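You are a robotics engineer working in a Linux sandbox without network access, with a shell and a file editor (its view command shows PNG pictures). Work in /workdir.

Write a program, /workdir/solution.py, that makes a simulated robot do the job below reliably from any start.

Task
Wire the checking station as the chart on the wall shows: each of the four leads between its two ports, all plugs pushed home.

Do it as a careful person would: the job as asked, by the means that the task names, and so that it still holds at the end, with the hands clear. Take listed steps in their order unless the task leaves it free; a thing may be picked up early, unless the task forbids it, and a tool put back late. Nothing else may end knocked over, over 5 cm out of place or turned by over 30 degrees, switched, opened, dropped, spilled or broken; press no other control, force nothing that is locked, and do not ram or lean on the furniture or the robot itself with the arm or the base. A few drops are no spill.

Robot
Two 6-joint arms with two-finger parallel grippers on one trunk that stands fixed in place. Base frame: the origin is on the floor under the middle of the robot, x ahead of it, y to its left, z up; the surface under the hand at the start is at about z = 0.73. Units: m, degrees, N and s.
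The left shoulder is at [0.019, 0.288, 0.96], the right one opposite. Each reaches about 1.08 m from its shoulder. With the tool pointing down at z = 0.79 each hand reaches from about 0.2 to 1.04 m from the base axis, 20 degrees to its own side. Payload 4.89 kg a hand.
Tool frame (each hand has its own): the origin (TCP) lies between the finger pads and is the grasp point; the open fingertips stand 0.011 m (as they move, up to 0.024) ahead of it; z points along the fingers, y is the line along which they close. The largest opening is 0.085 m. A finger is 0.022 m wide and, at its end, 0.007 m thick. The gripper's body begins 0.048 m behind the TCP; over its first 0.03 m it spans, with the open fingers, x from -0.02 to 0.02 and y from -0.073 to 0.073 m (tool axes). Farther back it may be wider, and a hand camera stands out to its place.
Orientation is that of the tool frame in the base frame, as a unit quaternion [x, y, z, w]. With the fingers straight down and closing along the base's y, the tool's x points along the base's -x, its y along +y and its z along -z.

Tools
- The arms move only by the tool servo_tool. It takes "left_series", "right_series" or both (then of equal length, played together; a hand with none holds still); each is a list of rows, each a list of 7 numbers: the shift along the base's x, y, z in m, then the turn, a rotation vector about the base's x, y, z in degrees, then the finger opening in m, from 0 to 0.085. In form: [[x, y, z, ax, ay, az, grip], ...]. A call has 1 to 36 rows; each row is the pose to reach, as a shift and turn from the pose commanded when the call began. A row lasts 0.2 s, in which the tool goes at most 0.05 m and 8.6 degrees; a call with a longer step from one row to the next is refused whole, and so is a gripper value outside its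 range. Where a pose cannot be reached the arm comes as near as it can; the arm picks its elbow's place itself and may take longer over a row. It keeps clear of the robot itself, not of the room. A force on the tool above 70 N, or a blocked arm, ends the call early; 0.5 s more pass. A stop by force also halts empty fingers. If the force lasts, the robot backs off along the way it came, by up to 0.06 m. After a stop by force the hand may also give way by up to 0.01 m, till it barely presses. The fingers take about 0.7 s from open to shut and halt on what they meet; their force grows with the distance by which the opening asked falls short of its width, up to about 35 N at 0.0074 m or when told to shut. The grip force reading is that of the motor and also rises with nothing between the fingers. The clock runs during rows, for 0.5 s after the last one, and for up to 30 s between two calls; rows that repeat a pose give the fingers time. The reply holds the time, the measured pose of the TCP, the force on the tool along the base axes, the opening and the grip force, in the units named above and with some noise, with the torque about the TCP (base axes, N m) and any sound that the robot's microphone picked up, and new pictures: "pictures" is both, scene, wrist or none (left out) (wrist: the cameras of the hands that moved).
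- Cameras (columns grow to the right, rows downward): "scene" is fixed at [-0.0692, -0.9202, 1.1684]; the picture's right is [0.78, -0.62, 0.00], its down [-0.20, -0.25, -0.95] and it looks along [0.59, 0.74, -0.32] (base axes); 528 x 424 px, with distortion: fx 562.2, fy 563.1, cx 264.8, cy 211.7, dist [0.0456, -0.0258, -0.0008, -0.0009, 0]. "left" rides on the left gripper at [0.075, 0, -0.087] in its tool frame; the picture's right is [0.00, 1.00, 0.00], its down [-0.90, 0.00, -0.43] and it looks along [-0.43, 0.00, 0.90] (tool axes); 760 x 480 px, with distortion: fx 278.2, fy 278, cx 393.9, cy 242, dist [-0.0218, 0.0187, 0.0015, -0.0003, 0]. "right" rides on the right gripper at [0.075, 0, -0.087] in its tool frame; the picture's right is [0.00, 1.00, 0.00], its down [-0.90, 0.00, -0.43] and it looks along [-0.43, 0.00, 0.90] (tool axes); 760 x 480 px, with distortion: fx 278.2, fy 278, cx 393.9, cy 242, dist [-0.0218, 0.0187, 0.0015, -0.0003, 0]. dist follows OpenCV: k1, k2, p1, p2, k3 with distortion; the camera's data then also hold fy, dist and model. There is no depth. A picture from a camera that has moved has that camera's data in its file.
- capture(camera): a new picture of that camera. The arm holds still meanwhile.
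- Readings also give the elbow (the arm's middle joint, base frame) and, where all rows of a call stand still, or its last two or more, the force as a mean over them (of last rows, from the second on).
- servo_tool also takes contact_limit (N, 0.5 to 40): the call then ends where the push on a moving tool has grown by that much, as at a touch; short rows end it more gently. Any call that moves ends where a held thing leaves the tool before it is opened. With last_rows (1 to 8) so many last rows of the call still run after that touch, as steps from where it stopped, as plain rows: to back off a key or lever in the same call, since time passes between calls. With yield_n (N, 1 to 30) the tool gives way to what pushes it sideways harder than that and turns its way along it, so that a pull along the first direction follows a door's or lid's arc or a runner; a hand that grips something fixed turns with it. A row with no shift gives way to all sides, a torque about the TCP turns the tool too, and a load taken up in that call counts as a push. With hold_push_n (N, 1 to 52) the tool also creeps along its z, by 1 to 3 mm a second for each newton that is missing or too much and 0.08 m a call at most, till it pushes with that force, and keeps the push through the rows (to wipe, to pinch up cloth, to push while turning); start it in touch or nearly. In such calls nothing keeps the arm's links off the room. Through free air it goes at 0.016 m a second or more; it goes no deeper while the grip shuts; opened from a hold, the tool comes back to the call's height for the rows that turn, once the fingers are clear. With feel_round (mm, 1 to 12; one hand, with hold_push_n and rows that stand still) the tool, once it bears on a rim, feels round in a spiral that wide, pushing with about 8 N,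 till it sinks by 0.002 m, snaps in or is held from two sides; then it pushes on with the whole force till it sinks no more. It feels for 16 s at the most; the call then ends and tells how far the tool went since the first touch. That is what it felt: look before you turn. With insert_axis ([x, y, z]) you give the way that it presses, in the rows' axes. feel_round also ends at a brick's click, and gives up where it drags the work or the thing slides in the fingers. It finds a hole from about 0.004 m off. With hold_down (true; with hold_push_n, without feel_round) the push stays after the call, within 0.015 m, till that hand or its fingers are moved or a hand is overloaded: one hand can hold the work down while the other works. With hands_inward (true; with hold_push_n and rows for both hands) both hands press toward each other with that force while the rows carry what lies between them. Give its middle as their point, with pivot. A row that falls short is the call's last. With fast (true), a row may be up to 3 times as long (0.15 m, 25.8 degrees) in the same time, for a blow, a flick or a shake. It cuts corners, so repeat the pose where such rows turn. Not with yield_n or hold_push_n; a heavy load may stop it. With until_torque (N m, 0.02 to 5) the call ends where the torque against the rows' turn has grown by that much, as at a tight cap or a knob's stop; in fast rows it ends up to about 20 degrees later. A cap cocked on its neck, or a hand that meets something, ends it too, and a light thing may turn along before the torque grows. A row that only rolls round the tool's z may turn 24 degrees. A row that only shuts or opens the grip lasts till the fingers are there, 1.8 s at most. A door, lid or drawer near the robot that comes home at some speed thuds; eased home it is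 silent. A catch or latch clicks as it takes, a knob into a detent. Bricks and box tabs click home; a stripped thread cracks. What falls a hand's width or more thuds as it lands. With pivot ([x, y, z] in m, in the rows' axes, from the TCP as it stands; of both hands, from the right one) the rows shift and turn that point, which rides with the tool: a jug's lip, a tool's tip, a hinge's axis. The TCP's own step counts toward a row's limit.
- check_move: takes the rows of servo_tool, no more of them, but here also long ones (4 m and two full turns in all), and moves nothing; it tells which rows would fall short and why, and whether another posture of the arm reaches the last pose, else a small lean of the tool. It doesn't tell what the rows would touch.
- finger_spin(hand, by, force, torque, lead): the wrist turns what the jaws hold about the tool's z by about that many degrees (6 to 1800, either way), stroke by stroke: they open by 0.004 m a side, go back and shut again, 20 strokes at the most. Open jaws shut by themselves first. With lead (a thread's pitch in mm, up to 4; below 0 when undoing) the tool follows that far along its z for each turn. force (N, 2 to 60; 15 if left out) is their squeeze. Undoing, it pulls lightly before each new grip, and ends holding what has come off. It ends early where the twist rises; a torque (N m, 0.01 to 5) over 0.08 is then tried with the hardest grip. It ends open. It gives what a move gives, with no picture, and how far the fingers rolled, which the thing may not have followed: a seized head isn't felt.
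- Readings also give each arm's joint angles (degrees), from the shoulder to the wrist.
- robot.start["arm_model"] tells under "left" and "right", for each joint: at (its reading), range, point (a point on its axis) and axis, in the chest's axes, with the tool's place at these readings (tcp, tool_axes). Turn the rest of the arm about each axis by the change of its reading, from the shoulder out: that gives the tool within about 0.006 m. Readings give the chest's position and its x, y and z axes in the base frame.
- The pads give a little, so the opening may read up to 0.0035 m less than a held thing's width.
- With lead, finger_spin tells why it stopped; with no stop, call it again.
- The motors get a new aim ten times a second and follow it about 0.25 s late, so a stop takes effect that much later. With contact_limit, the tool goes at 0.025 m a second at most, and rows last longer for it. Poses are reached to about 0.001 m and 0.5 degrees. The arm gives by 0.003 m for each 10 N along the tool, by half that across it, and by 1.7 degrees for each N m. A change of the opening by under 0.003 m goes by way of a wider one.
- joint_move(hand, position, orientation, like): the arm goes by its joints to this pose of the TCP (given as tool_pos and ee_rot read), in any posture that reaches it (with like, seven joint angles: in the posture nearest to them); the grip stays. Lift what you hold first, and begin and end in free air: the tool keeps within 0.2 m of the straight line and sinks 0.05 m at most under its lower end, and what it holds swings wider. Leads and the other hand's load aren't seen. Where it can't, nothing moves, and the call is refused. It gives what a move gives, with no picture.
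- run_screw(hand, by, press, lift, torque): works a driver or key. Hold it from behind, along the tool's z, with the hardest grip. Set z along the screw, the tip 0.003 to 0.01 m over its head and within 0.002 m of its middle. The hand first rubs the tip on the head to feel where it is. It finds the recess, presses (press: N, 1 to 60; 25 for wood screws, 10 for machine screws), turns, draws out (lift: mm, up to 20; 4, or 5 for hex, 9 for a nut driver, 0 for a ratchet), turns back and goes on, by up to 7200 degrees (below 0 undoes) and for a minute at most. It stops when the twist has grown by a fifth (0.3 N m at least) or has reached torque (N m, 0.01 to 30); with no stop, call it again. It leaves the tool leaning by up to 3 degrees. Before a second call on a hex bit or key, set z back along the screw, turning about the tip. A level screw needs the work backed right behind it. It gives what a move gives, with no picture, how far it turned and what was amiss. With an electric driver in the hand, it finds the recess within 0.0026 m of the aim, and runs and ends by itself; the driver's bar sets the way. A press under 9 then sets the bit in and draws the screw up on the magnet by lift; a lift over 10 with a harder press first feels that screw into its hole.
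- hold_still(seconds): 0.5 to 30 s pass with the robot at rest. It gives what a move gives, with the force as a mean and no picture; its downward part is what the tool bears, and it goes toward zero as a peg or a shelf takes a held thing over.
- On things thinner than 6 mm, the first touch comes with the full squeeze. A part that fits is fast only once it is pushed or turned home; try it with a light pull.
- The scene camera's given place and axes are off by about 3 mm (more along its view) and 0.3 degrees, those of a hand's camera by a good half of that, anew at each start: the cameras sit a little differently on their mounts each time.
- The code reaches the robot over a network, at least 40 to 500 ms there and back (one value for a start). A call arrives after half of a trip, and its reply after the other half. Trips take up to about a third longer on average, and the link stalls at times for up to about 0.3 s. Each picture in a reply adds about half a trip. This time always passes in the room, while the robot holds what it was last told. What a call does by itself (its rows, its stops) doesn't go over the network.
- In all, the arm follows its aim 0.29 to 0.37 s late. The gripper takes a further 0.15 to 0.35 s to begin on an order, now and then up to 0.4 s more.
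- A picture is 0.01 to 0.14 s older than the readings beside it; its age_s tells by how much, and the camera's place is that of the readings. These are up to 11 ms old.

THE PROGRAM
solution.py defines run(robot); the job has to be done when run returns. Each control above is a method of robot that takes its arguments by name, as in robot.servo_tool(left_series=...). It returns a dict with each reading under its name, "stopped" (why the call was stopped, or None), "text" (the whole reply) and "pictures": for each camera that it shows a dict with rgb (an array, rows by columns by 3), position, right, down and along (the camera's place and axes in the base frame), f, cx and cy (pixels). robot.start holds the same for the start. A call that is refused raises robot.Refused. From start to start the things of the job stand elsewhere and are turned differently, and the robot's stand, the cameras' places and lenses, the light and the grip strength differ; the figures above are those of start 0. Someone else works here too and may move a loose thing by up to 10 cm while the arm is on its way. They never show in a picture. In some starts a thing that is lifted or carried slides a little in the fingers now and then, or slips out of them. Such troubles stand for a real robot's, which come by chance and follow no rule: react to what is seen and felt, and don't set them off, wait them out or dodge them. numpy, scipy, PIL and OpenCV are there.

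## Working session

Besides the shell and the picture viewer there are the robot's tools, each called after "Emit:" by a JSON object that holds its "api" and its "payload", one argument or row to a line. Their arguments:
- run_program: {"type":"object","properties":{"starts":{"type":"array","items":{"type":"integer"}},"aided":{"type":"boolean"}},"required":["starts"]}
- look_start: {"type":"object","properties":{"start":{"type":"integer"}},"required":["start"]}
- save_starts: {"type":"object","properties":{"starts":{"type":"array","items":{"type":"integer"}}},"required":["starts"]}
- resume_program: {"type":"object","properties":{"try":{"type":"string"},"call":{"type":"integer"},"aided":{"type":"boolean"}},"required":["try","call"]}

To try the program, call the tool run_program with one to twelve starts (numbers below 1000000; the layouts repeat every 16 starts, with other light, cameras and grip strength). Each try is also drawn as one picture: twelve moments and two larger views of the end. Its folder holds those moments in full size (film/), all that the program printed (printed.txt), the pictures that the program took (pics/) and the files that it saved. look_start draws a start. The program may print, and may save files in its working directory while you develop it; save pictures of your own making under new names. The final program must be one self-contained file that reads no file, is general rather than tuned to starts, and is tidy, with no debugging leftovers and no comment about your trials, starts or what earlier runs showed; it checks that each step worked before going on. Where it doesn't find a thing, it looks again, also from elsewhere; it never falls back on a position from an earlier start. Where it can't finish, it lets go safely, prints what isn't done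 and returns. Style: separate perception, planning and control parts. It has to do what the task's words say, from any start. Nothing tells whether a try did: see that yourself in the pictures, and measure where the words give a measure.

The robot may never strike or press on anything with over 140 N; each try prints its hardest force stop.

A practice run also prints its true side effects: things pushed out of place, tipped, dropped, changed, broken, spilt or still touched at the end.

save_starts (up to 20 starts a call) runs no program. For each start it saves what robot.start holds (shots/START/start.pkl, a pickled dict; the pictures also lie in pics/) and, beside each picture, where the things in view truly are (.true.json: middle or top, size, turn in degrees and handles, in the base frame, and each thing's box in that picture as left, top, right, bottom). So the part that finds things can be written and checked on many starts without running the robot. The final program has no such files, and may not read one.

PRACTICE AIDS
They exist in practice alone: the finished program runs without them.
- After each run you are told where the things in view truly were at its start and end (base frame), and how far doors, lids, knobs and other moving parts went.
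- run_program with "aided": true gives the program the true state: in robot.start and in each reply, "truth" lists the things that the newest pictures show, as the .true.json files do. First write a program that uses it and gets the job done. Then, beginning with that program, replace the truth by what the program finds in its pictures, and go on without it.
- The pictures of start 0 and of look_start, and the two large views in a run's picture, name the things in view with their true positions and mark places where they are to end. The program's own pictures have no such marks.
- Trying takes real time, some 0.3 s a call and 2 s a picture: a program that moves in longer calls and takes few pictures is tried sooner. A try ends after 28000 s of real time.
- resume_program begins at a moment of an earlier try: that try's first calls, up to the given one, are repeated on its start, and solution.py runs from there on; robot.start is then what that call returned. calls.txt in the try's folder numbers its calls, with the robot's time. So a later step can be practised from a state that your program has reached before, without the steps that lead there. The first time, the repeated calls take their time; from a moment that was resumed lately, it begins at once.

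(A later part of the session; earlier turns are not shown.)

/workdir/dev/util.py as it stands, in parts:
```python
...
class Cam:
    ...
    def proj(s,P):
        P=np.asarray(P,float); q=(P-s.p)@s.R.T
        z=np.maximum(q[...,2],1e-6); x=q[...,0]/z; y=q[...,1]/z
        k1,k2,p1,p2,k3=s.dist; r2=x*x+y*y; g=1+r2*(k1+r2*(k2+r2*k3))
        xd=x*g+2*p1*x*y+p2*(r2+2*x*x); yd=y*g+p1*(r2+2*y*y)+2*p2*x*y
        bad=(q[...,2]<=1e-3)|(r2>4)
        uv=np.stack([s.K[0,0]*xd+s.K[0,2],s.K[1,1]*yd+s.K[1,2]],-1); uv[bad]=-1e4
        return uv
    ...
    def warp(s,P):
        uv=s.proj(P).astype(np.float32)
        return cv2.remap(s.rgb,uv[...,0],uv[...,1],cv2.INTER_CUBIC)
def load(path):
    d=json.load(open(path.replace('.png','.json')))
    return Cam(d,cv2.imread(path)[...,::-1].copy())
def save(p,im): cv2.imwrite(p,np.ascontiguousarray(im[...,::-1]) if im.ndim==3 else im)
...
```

Emit:
{"api": "run_program", "payload": {
  "starts": [0,2,6]
}}

```text
start 0: the program ran to its end; ended at 67 s after 23 calls; force stops 0; side effects: none; picture: runs/005_start0/film.png
truly, at the start (base frame, m): red lead middle [0.505, 0.103, 0.733]; red lead plug middle [0.474, 0.276, 0.736], turned 11.0 degrees; red lead plug middle [0.544, -0.068, 0.736], turned -169.0 degrees; blue lead middle [0.525, 0.013, 0.734]; blue lead plug middle [0.522, 0.188, 0.736], turned 7.0 degrees; blue lead plug middle [0.531, -0.163, 0.736], turned -178.0 degrees; white lead middle [0.422, -0.347, 0.732]; white lead plug middle [0.394, -0.174, 0.735], turned 11.0 degrees; white lead plug middle [0.459, -0.519, 0.735], turned -169.0 degrees; black lead middle [0.383, -0.245, 0.734]; black lead plug middle [0.423, -0.072, 0.736], turned -14.0 degrees; black lead plug middle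 [0.334, -0.417, 0.736], turned 166.0 degrees
truly, at the end (base frame, m): red lead middle [0.505, 0.103, 0.733]; red lead plug middle [0.474, 0.276, 0.736], turned 11.0 degrees; red lead plug middle [0.544, -0.068, 0.736], turned -169.0 degrees; blue lead middle [0.525, 0.013, 0.734]; blue lead plug middle [0.522, 0.188, 0.736], turned 7.0 degrees; blue lead plug middle [0.531, -0.163, 0.736], turned -178.0 degrees; white lead middle [0.422, -0.347, 0.732]; white lead plug middle [0.394, -0.174, 0.735], turned 11.0 degrees; white lead plug middle [0.459, -0.519, 0.735], turned -169.0 degrees; black lead middle [0.383, -0.245, 0.734]; black lead plug middle [0.423, -0.072, 0.736], turned -14.0 degrees; black lead plug middle [0.334, -0.417, 0.736], turned 166.0 degrees
over right [0.4698, -0.3, 1.0492] stop None F [0.16, 0.4, -0.38] M [-0.02, 0.05, 0.06] w 0.01 0.2 t 4.8 []
[ 0.58971167 -0.42429732  0.815     ]
3 top right [0.4621, -0.3247, 1.0256] stop None F [-0.3, -0.22, -0.03] M [0.01, 0.01, -0.01] w 0.01 0.1 t 7.5 []
4 top left [0.4629, 0.1646, 1.0257] stop None F [-0.17, -0.52, -0.01] M [0.01, 0.0, -0.01] w 0.0099 0.1 t 10.0 []
5  right [0.4211, -0.5007, 1.0497] stop None F [-0.31, -0.61, -0.08] M [0.01, -0.01, -0.01] w 0.01 0.1 t 12.6 []
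6  left [0.4612, 0.0255, 0.9503] stop None F [0.24, -0.57, -0.02] M [0.01, 0.01, 0.01] w 0.0099 0.1 t 15.0 []
7 cal left [0.4839, 0.0254, 0.831] stop None F [0.32, -0.18, 0.1] M [0.01, -0.01, -0.04] w 0.0099 0.0 t 17.2 []
8 cal left [0.4834, 0.0864, 0.8294] stop None F [-0.03, -0.31, 0.19] M [-0.02, 0.0, -0.02] w 0.0099 0.0 t 20.2 []
9 cal left [0.4815, -0.0346, 0.8299] stop None F [-0.32, -0.18, 0.07] M [-0.02, 0.0, 0.02] w 0.0099 0.2 t 24.2 []
10 cal left [0.4732, 0.0255, 0.8106] stop None F [-0.13, -0.02, 0.14] M [0.03, 0.02, 0.02] w 0.0099 0.1 t 27.4 []
11 cal left [0.4828, 0.026, 0.8296] stop None F [0.09, 0.1, 0.34] M [-0.02, 0.01, 0.0] w 0.0099 0.1 t 30.2 []
12 cal left [0.4828, 0.0251, 0.83] stop None F [-0.19, -0.41, 0.34] M [-0.01, -0.01, 0.0] w 0.0099 0.1 t 33.6 []
13  left [0.4624, 0.0266, 0.9993] stop None F [-0.32, 0.48, 0.04] M [0.04, 0.0, 0.01] w 0.0099 0.0 t 36.4 []
14  left [0.4191, 0.4996, 1.0496] stop None F [-0.23, 0.54, -0.26] M [-0.02, 0.01, 0.0] w 0.0099 0.1 t 40.2 []
15  right [0.4622, -0.2948, 0.9506] stop None F [0.29, 0.79, 0.04] M [0.01, -0.01, -0.01] w 0.01 0.1 t 42.9 []
16 cal right [0.4827, -0.2937, 0.8296] stop None F [0.14, 0.16, 0.14] M [0.0, 0.04, 0.02] w 0.01 0.1 t 45.1 []
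17 cal right [0.4828, -0.2342, 0.8304] stop None F [-0.1, 0.02, -0.11] M [-0.02, -0.01, 0.01] w 0.01 0.1 t 47.9 []
18 cal right [0.4817, -0.354, 0.8302] stop None F [-0.38, -0.19, -0.32] M [-0.01, 0.0, -0.01] w 0.01 0.0 t 52.0 []
19 cal right [0.4736, -0.2944, 0.81] stop None F [0.14, 0.22, -0.08] M [-0.01, 0.0, -0.01] w 0.01 0.0 t 55.1 []
20 cal right [0.4828, -0.2934, 0.8297] stop None F [-0.06, 0.21, 0.49] M [-0.03, -0.01, -0.03] w 0.01 0.1 t 58.0 []
21 cal right [0.4825, -0.2949, 0.8301] stop None F [0.08, -0.14, -0.07] M [0.01, 0.0, 0.02] w 0.01 0.1 t 61.4 []
22  right [0.4634, -0.2942, 1.0006] stop None F [-0.49, 0.03, 0.09] M [0.01, 0.0, 0.0] w 0.01 0.0 t 64.1 []
23  right [0.4194, -0.5, 1.0493] stop None F [0.11, -0.52, 0.03] M [0.03, 0.01, 0.01] w 0.01 0.0 t 66.8 []

start 2: the program ran to its end; ended at 67 s after 23 calls; force stops 0; side effects: none; picture: runs/005_start2/film.png
truly, at the start (base frame, m): red lead middle [0.659, 0.259, 0.734]; red lead plug middle [0.647, 0.433, 0.736], turned 7.0 degrees; red lead plug middle [0.686, 0.086, 0.736], turned -170.0 degrees; blue lead middle [0.622, 0.213, 0.733]; blue lead plug middle [0.695, 0.362, 0.736], turned -14.0 degrees; blue lead plug middle [0.576, 0.051, 0.736], turned 172.0 degrees; white lead middle [0.647, -0.231, 0.732]; white lead plug middle [0.648, -0.056, 0.735], turned 1.0 degrees; white lead plug middle [0.654, -0.407, 0.735], turned -179.0 degrees; black lead middle [0.5, -0.214, 0.733]; black lead plug middle [0.487, -0.037, 0.736], turned 6.0 degrees; black lead plug middle [0.522, -0.391, 0.736], turned -174.0 degrees
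truly, at the end (base frame, m): red lead middle [0.659, 0.259, 0.734]; red lead plug middle [0.647, 0.433, 0.736], turned 7.0 degrees; red lead plug middle [0.686, 0.086, 0.736], turned -170.0 degrees; blue lead middle [0.622, 0.213, 0.733]; blue lead plug middle [0.695, 0.362, 0.736], turned -14.0 degrees; blue lead plug middle [0.576, 0.051, 0.736], turned 172.0 degrees; white lead middle [0.647, -0.231, 0.732]; white lead plug middle [0.648, -0.056, 0.735], turned 1.0 degrees; white lead plug middle [0.654, -0.407, 0.735], turned -179.0 degrees; black lead middle [0.5, -0.214, 0.733]; black lead plug middle [0.487, -0.037, 0.736], turned 6.0 degrees; black lead plug middle [0.522, -0.391, 0.736], turned -174.0 degrees
ight [0.4695, -0.3011, 1.0504] stop None F [-0.24, 0.06, -0.38] M [0.02, 0.02, -0.02] w 0.0102 0.1 t 4.6 []
[ 0.7422773  -0.31396656  0.815     ]
3 top right [0.6156, -0.2138, 1.0245] stop None F [0.09, 0.09, 0.08] M [-0.04, 0.01, -0.01] w 0.0102 0.1 t 7.5 []
4 top left [0.6153, 0.2748, 1.0246] stop None F [0.64, 0.08, 0.3] M [-0.03, 0.02, 0.0] w 0.0099 0.0 t 10.0 []
5  right [0.4194, -0.4994, 1.0491] stop None F [-0.55, -0.52, 0.12] M [0.0, 0.03, -0.01] w 0.0102 0.1 t 13.4 []
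6  left [0.6156, 0.1377, 0.9491] stop None F [0.41, -0.37, 0.14] M [0.02, 0.0, 0.02] w 0.0099 0.0 t 15.6 []
7 cal left [0.6346, 0.1348, 0.8309] stop None F [0.32, -0.09, 0.25] M [0.0, 0.03, 0.01] w 0.0099 0.0 t 17.8 []
8 cal left [0.636, 0.197, 0.8295] stop None F [-0.11, -0.08, -0.18] M [0.02, 0.01, -0.03] w 0.0099 0.0 t 20.5 []
9 cal left [0.6351, 0.0766, 0.8303] stop None F [0.33, -0.04, -0.37] M [0.01, 0.05, 0.03] w 0.0099 0.0 t 24.4 []
10 cal left [0.6253, 0.1358, 0.8098] stop None F [0.09, 0.06, -0.04] M [-0.02, 0.01, 0.03] w 0.0099 0.0 t 27.6 []
11 cal left [0.6355, 0.1355, 0.8301] stop None F [0.06, 0.2, 0.36] M [0.0, 0.02, 0.0] w 0.0099 0.0 t 30.3 []
12 cal left [0.6349, 0.1356, 0.8295] stop None F [-0.15, -0.43, 0.33] M [-0.02, 0.0, -0.01] w 0.0099 0.0 t 33.6 []
13  left [0.6152, 0.1358, 1.0001] stop None F [-0.44, 0.06, 0.51] M [-0.01, 0.02, -0.03] w 0.0099 0.0 t 36.3 []
14  left [0.42, 0.5001, 1.0498] stop None F [-0.39, 0.73, 0.22] M [0.02, 0.0, 0.0] w 0.0099 0.0 t 39.9 []
15  right [0.6155, -0.1839, 0.9526] stop None F [0.59, 0.57, 0.15] M [0.02, 0.01, -0.02] w 0.0102 0.1 t 43.3 []
16 cal right [0.635, -0.1845, 0.8289] stop None F [0.02, 0.03, -0.1] M [-0.01, 0.02, 0.03] w 0.0102 0.1 t 45.5 []
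17 cal right [0.6357, -0.124, 0.8298] stop None F [-0.08, 0.31, -0.16] M [-0.02, 0.0, -0.01] w 0.0102 0.0 t 48.2 []
18 cal right [0.6355, -0.2442, 0.83] stop None F [0.11, 0.0, 0.1] M [0.0, 0.0, 0.0] w 0.0102 0.1 t 52.2 []
19 cal right [0.6251, -0.1835, 0.8099] stop None F [0.03, 0.14, -0.16] M [-0.03, 0.0, -0.01] w 0.0102 0.0 t 55.3 []
20 cal right [0.6352, -0.1838, 0.8297] stop None F [-0.1, 0.14, 0.23] M [-0.02, 0.01, -0.01] w 0.0102 0.1 t 58.0 []
21 cal right [0.6358, -0.1848, 0.83] stop None F [0.02, -0.4, -0.22] M [0.0, -0.01, -0.05] w 0.0102 0.1 t 61.3 []
22  right [0.6158, -0.1832, 0.9999] stop None F [-0.54, 0.41, 0.04] M [-0.01, 0.0, -0.03] w 0.0102 0.0 t 64.0 []
23  right [0.4196, -0.5, 1.0519] stop None F [-0.74, -0.5, 0.25] M [0.0, 0.01, -0.03] w 0.0102 0.1 t 67.4 []

start 6: the program ran to its end; ended at 70 s after 23 calls; force stops 0; side effects: none; picture: runs/005_start6/film.png
truly, at the start (base frame, m): red lead middle [0.496, 0.264, 0.733]; red lead plug middle [0.548, 0.432, 0.736], turned -13.0 degrees; red lead plug middle [0.469, 0.09, 0.736], turned 167.0 degrees; blue lead middle [0.349, 0.15, 0.733]; blue lead plug middle [0.363, 0.325, 0.736], turned -3.0 degrees; blue lead plug middle [0.344, -0.026, 0.736], turned 177.0 degrees; white lead middle [0.28, -0.246, 0.732]; white lead plug middle [0.269, -0.071, 0.735], turned 5.0 degrees; white lead plug middle [0.3, -0.421, 0.735], turned -175.0 degrees; black lead middle [0.45, -0.283, 0.733]; black lead plug middle [0.408, -0.11, 0.736], turned 15.0 degrees; black lead plug middle [0.501, -0.454, 0.736], turned -165.0 degrees
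truly, at the end (base frame, m): red lead middle [0.496, 0.264, 0.733]; red lead plug middle [0.548, 0.432, 0.736], turned -13.0 degrees; red lead plug middle [0.469, 0.09, 0.736], turned 167.0 degrees; blue lead middle [0.349, 0.15, 0.733]; blue lead plug middle [0.363, 0.325, 0.736], turned -3.0 degrees; blue lead plug middle [0.344, -0.026, 0.736], turned 177.0 degrees; white lead middle [0.28, -0.246, 0.732]; white lead plug middle [0.269, -0.071, 0.735], turned 5.0 degrees; white lead plug middle [0.3, -0.421, 0.735], turned -175.0 degrees; black lead middle [0.45, -0.283, 0.733]; black lead plug middle [0.408, -0.11, 0.736], turned 15.0 degrees; black lead plug middle [0.501, -0.454, 0.736], turned -165.0 degrees
1.0485] stop None F [-0.13, -0.13, -0.17] M [0.0, -0.03, -0.01] w 0.0104 0.2 t 5.2 []
[ 0.54432936 -0.38073707  0.815     ]
3 top right [0.4162, -0.2803, 1.0267] stop None F [-0.41, -0.03, -0.37] M [-0.03, 0.0, -0.01] w 0.0104 0.0 t 8.0 []
4 top left [0.4181, 0.2113, 1.0243] stop None F [-0.1, -0.44, -0.01] M [0.01, 0.03, 0.0] w 0.0092 0.1 t 10.4 []
5  right [0.4188, -0.5023, 1.0478] stop None F [0.03, -0.81, -0.14] M [0.01, 0.01, -0.02] w 0.0104 0.0 t 13.3 []
6  left [0.4155, 0.0724, 0.95] stop None F [0.47, -0.48, 0.01] M [0.01, -0.03, 0.0] w 0.0092 0.0 t 15.8 []
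7 cal left [0.4371, 0.0668, 0.8309] stop None F [0.42, -0.03, 0.18] M [0.02, -0.02, -0.03] w 0.0092 0.1 t 18.2 []
8 cal left [0.4377, 0.1297, 0.8293] stop None F [-0.2, 0.25, -0.09] M [0.02, -0.06, -0.01] w 0.0092 0.0 t 21.1 []
9 cal left [0.4377, 0.0103, 0.8304] stop None F [-0.37, 0.03, -0.35] M [0.03, -0.03, -0.01] w 0.0092 0.0 t 25.3 []
10 cal left [0.4272, 0.0677, 0.8105] stop None F [-0.02, 0.03, -0.19] M [0.0, -0.01, 0.01] w 0.0092 0.0 t 28.7 []
11 cal left [0.4383, 0.0698, 0.8293] stop None F [0.01, 0.14, 0.12] M [0.01, -0.01, -0.02] w 0.0092 0.0 t 31.7 []
12 cal left [0.4369, 0.0697, 0.8301] stop None F [-0.13, -0.05, 0.55] M [0.03, -0.02, -0.02] w 0.0092 0.0 t 35.2 []
13  left [0.4169, 0.0698, 1.0014] stop None F [-0.62, 0.26, 0.33] M [0.01, 0.0, -0.04] w 0.0092 0.0 t 38.2 []
14  left [0.4204, 0.5, 1.0487] stop None F [-0.22, 0.63, 0.32] M [0.0, -0.03, -0.04] w 0.0092 0.1 t 42.0 []
15  right [0.4181, -0.2486, 0.9505] stop None F [0.19, 0.85, 0.08] M [0.01, 0.01, 0.01] w 0.0104 0.2 t 44.9 []
16 cal right [0.4365, -0.2516, 0.8314] stop None F [0.26, -0.07, 0.51] M [0.02, 0.0, 0.01] w 0.0104 0.1 t 47.3 []
17 cal right [0.4384, -0.191, 0.8301] stop None F [-0.16, 0.23, -0.25] M [0.0, 0.02, 0.03] w 0.0104 0.1 t 50.2 []
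18 cal right [0.4376, -0.3105, 0.8291] stop None F [-0.19, 0.02, -0.25] M [0.01, 0.05, 0.0] w 0.0104 0.1 t 54.4 []
19 cal right [0.427, -0.2506, 0.8103] stop None F [-0.17, -0.15, -0.16] M [0.0, 0.0, 0.04] w 0.0104 0.1 t 57.7 []
20 cal right [0.4374, -0.2497, 0.8303] stop None F [0.0, 0.11, 0.24] M [-0.02, 0.02, -0.04] w 0.0104 0.1 t 60.7 []
21 cal right [0.4378, -0.2513, 0.8298] stop None F [-0.06, -0.29, -0.13] M [-0.03, -0.04, -0.02] w 0.0104 0.1 t 64.2 []
22  right [0.4169, -0.2517, 0.9992] stop None F [-0.69, 0.0, 0.32] M [0.03, -0.01, 0.0] w 0.0104 0.0 t 67.2 []
23  right [0.4193, -0.5006, 1.0511] stop None F [0.1, -0.95, 0.19] M [0.0, 0.05, 0.0] w 0.0104 0.0 t 70.1 []
```

```bash
cd /workdir; ls runs/*
```

```text
runs/002_start0:
calls.txt
film
film.png
pics
printed.txt
solution.py

runs/003_start0:
calls.txt
film
film.png
pics
printed.txt
solution.py

runs/004_start0:
calls.txt
film
film.png
pics
printed.txt
solution.py

runs/005_start0:
calls.txt
film
film.png
pics
printed.txt
solution.py
views.pkl

runs/005_start2:
calls.txt
film
film.png
pics
printed.txt
solution.py
views.pkl

runs/005_start6:
calls.txt
film
film.png
pics
printed.txt
solution.py
views.pkl
```

```bash
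cd /workdir; cat > dev/ba.py <<'EOF'
import sys,pickle; sys.path.insert(0,'dev')
from util import *
from scipy.optimize import least_squares
from scipy.spatial.transform import Rotation as Rot
DY=[0,.102,.157,.268,.378,.433,.487,.587]; KIND='jjurxrrr'.replace('x','u')
HALF={'j':(.0023,.0023),'r':(.0033,.0033),'u':(.0067,.003)}
def hole(c,P,kind,search=.008):
    res=.00025; n=int((search+.016)/res); g=np.arange(-n,n+1)*res
    Z,Y=np.meshgrid(g,g,indexing='ij'); pts=np.stack([np.full_like(Z,P[0]),P[1]+Y,P[2]+Z],-1)
    uv=c.proj(pts)
    if uv[n,n,0]<20 or uv[n,n,0]>740 or uv[n,n,1]<15 or uv[n,n,1]>465: return None
    im=c.warp(pts).astype(np.float32).mean(2)
    a,b=HALF[kind]; k=int(.0095/res); kk=int(.0115/res); ZZ,YY=np.meshgrid(np.arange(-k,k+1)*res,np.arange(-kk,kk+1)*res,indexing='ij')
    T=((np.abs(YY)<a)&(np.abs(ZZ)<b)) if kind=='u' else (np.hypot(YY,ZZ)<a)
    T=cv2.GaussianBlur(1-T.astype(np.float32),(0,0),2)
    S=cv2.matchTemplate(im,T,cv2.TM_CCOEFF_NORMED); i,j=np.unravel_index(S.argmax(),S.shape)
    if S[i,j]<.85 or not(0<i<S.shape[0]-1 and 0<j<S.shape[1]-1): return None
    di=.5*(S[i-1,j]-S[i+1,j])/(S[i-1,j]-2*S[i,j]+S[i+1,j]); dj=.5*(S[i,j-1]-S[i,j+1])/(S[i,j-1]-2*S[i,j]+S[i,j+1])
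    Q=np.array([P[0],P[1]+(j+dj+kk-n)*res,P[2]+(i+di+k-n)*res])
    return c.proj(Q[None])[0],S[i,j],Q
for s,y0 in ((0,-.427),(2,-.327),(6,-.377)):
    b,log=pickle.load(open(f'runs/005_start{s}/views.pkl','rb')); F=round((b[0]-.037-.006)/.05)*.05+.006
    obs=[]
    for vi,d in enumerate(log):
        if d['tag']!='cal': continue
        c=Cam(d,d['rgb']); r=[]
        for k in range(8):
            o=hole(c,np.array([F,y0+DY[k],.771]),KIND[k])
            if o: obs.append((d,k,o[0],vi)); r.append((k,round(float(o[1]),2)))
        if s==0: print(d['hand'],r)
    ks=sorted(set(o[1] for o in obs))
    for intr in (0,1):
        def res(x):
            out=[]
            for d,k,uv,vi in obs:
                m=x[:10] if d['hand']=='left' else x[10:20]
                c=Cam(d); c.p=c.p+m[:3]@c.R*1e-3; c.R=Rot.from_rotvec(np.radians(m[3:6])).as_matrix()@c.R
                c.K=c.K+np.array([[m[6],0,m[7]],[0,m[6],m[8]],[0,0,0]]); c.dist=c.dist+[m[9]*.01,0,0,0,0]
                j=ks.index(k); out.append((c.proj(np.array([[F,y0+DY[k],.771]])+x[20+3*j:23+3*j]*1e-3)[0]-uv)/.2)
            sig=np.array([3,3,3,.3,.3,.3]+[3 if intr else 1e-3]*4)
            return np.r_[np.concatenate(out),x[:10]/sig,x[10:20]/sig,x[20:]/20]
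        r=least_squares(res,np.zeros(20+3*len(ks)),loss='soft_l1',f_scale=2); x=r.x; sd=np.sqrt(np.diag(np.linalg.inv(r.jac.T@r.jac)))
        np.set_printoptions(precision=2,suppress=True,linewidth=200)
        print(s,'intr',intr,'rms',np.sqrt(np.mean(r.fun[:2*len(obs)]**2))*.2,'\n L',x[:10],'\n R',x[10:20]); 
        if s==0: print(' sd',sd[:10],sd[20:23])
        print(' ',ks,x[20:].reshape(-1,3).T)
EOF
python3 dev/ba.py
```

```text
left [(3, 0.96), (4, 0.99), (7, 0.97)]
left [(2, 0.93), (3, 0.95), (4, 0.98), (7, 0.97)]
left [(3, 0.99), (4, 0.98)]
left [(3, 0.98), (7, 0.98)]
left [(7, 0.97)]
left [(0, 0.86), (1, 0.9), (2, 0.97), (3, 0.97), (4, 0.99), (7, 0.98)]
right [(0, 0.99), (3, 0.99), (4, 0.97)]
right [(3, 0.98)]
right [(0, 0.99), (4, 0.96), (5, 0.94), (6, 0.9)]
right [(0, 0.99), (3, 0.93)]
right [(0, 0.98), (3, 0.98), (4, 0.98), (5, 0.98), (6, 0.96), (7, 0.87)]
right [(0, 0.98), (3, 0.99)]
0 intr 0 rms 0.13562981322057763 
 L [-1.16  0.48 -2.84  0.21  0.14 -0.02  0.   -0.    0.   -0.  ] 
 R [-2.3   1.62 -4.02  0.2   0.13 -0.11 -0.    0.    0.   -0.  ]
 sd [0.21 0.24 0.17 0.04 0.04 0.04 0.   0.   0.   0.  ] [0.18 0.2  0.2 ]
  [0, 1, 2, 3, 4, 5, 6, 7] [[-1.18 -1.77 -1.01 -1.28 -1.4  -1.27 -0.93 -1.36]
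 [-1.82 -1.13 -2.04 -0.74 -0.49 -1.23 -0.55 -1.09]
 [ 0.79  1.1   0.73  0.85  1.02  1.06  0.76  1.12]]
0 intr 1 rms 0.11953653772754753 
 L [-1.41  0.59 -2.62  0.3   0.23 -0.01  0.25 -0.74  0.43 -0.06] 
 R [-1.98  1.92 -3.66  0.24  0.11 -0.12 -0.48  0.49  0.41  0.05]
 sd [0.34 0.28 0.6  0.08 0.07 0.04 0.56 0.43 0.46 0.19] [0.3  0.32 0.26]
  [0, 1, 2, 3, 4, 5, 6, 7] [[-1.24 -1.64 -1.1  -1.21 -1.32 -1.37 -1.09 -1.48]
 [-1.58 -1.08 -1.46 -0.74 -0.44 -1.53 -1.   -1.48]
 [ 0.96  1.14  0.93  0.99  1.07  1.19  0.92  1.15]]
2 intr 0 rms 0.1608633376350908 
 L [ 1.41 -0.23  0.21  0.05 -0.07 -0.03 -0.   -0.   -0.    0.  ] 
 R [-0.97 -0.63 -0.13 -0.01 -0.08 -0.14  0.   -0.   -0.    0.  ]
  [0, 1, 2, 3, 4, 5, 6, 7] [[-1.68 -1.52 -2.04 -1.6  -1.52 -1.81 -1.53 -1.16]
 [-3.15 -3.39 -1.36 -1.07  0.22 -1.13 -0.64  1.18]
 [ 0.87  0.87  1.08  0.77  0.57  0.68  0.55  0.31]]
2 intr 1 rms 0.13257581765103477 
 L [ 1.3  -0.57 -0.69 -0.13 -0.11 -0.04  0.57  0.06 -1.29  0.06] 
 R [-1.49 -0.81 -0.64 -0.15 -0.01 -0.12  0.61 -0.83 -0.93 -0.04]
  [0, 1, 2, 3, 4, 5, 6, 7] [[-1.41 -1.45 -2.05 -1.58 -1.42 -1.34 -1.3  -0.93]
 [-3.63 -3.54 -1.4  -1.21  0.03 -0.5  -0.58  1.46]
 [ 0.78  0.88  1.16  0.69  0.5   0.39  0.43  0.21]]
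6 intr 0 rms 0.15488118662778025 
 L [ 1.19 -0.52  1.6   0.13  0.2  -0.22 -0.    0.    0.    0.  ] 
 R [ 1.58 -2.23 -0.83 -0.03  0.08 -0.12 -0.    0.   -0.    0.  ]
  [0, 1, 2, 3, 4, 5, 6, 7] [[-2.02 -2.03 -1.62 -1.51 -1.18 -1.3  -0.9  -0.63]
 [-1.47 -1.16 -1.36 -0.44  0.41 -1.09 -0.54  0.2 ]
 [ 0.54  0.93  0.61  0.71  0.74  0.94  0.72  0.78]]
6 intr 1 rms 0.1318162953303232 
 L [ 1.07 -0.31  2.35  0.14  0.08 -0.21 -1.26  0.35  0.28 -0.07] 
 R [ 1.55 -2.4  -1.57 -0.12  0.04 -0.11  0.24  0.11 -0.65  0.07]
  [0, 1, 2, 3, 4, 5, 6, 7] [[-1.88 -2.08 -1.75 -1.54 -1.3  -1.01 -1.24 -0.98]
 [-1.74 -1.17 -1.17 -0.08  0.53  0.12 -0.51  0.26]
 [ 0.52  0.92  0.71  0.77  0.87  0.85  1.02  1.12]]
```

```bash
cd /workdir; cat > dev/t4.py <<'EOF'
import sys,pickle; sys.path.insert(0,'dev')
from util import *
rows=[]
for s in (0,2,6):
    b,log=pickle.load(open(f'runs/005_start{s}/views.pkl','rb'))
    rows.append(np.hstack([d['rgb'][:360] for d in log if d['tag']=='top']))
save('/tmp/a.png',np.vstack(rows))
EOF
python3 dev/t4.py
```

```text
(no output)
```

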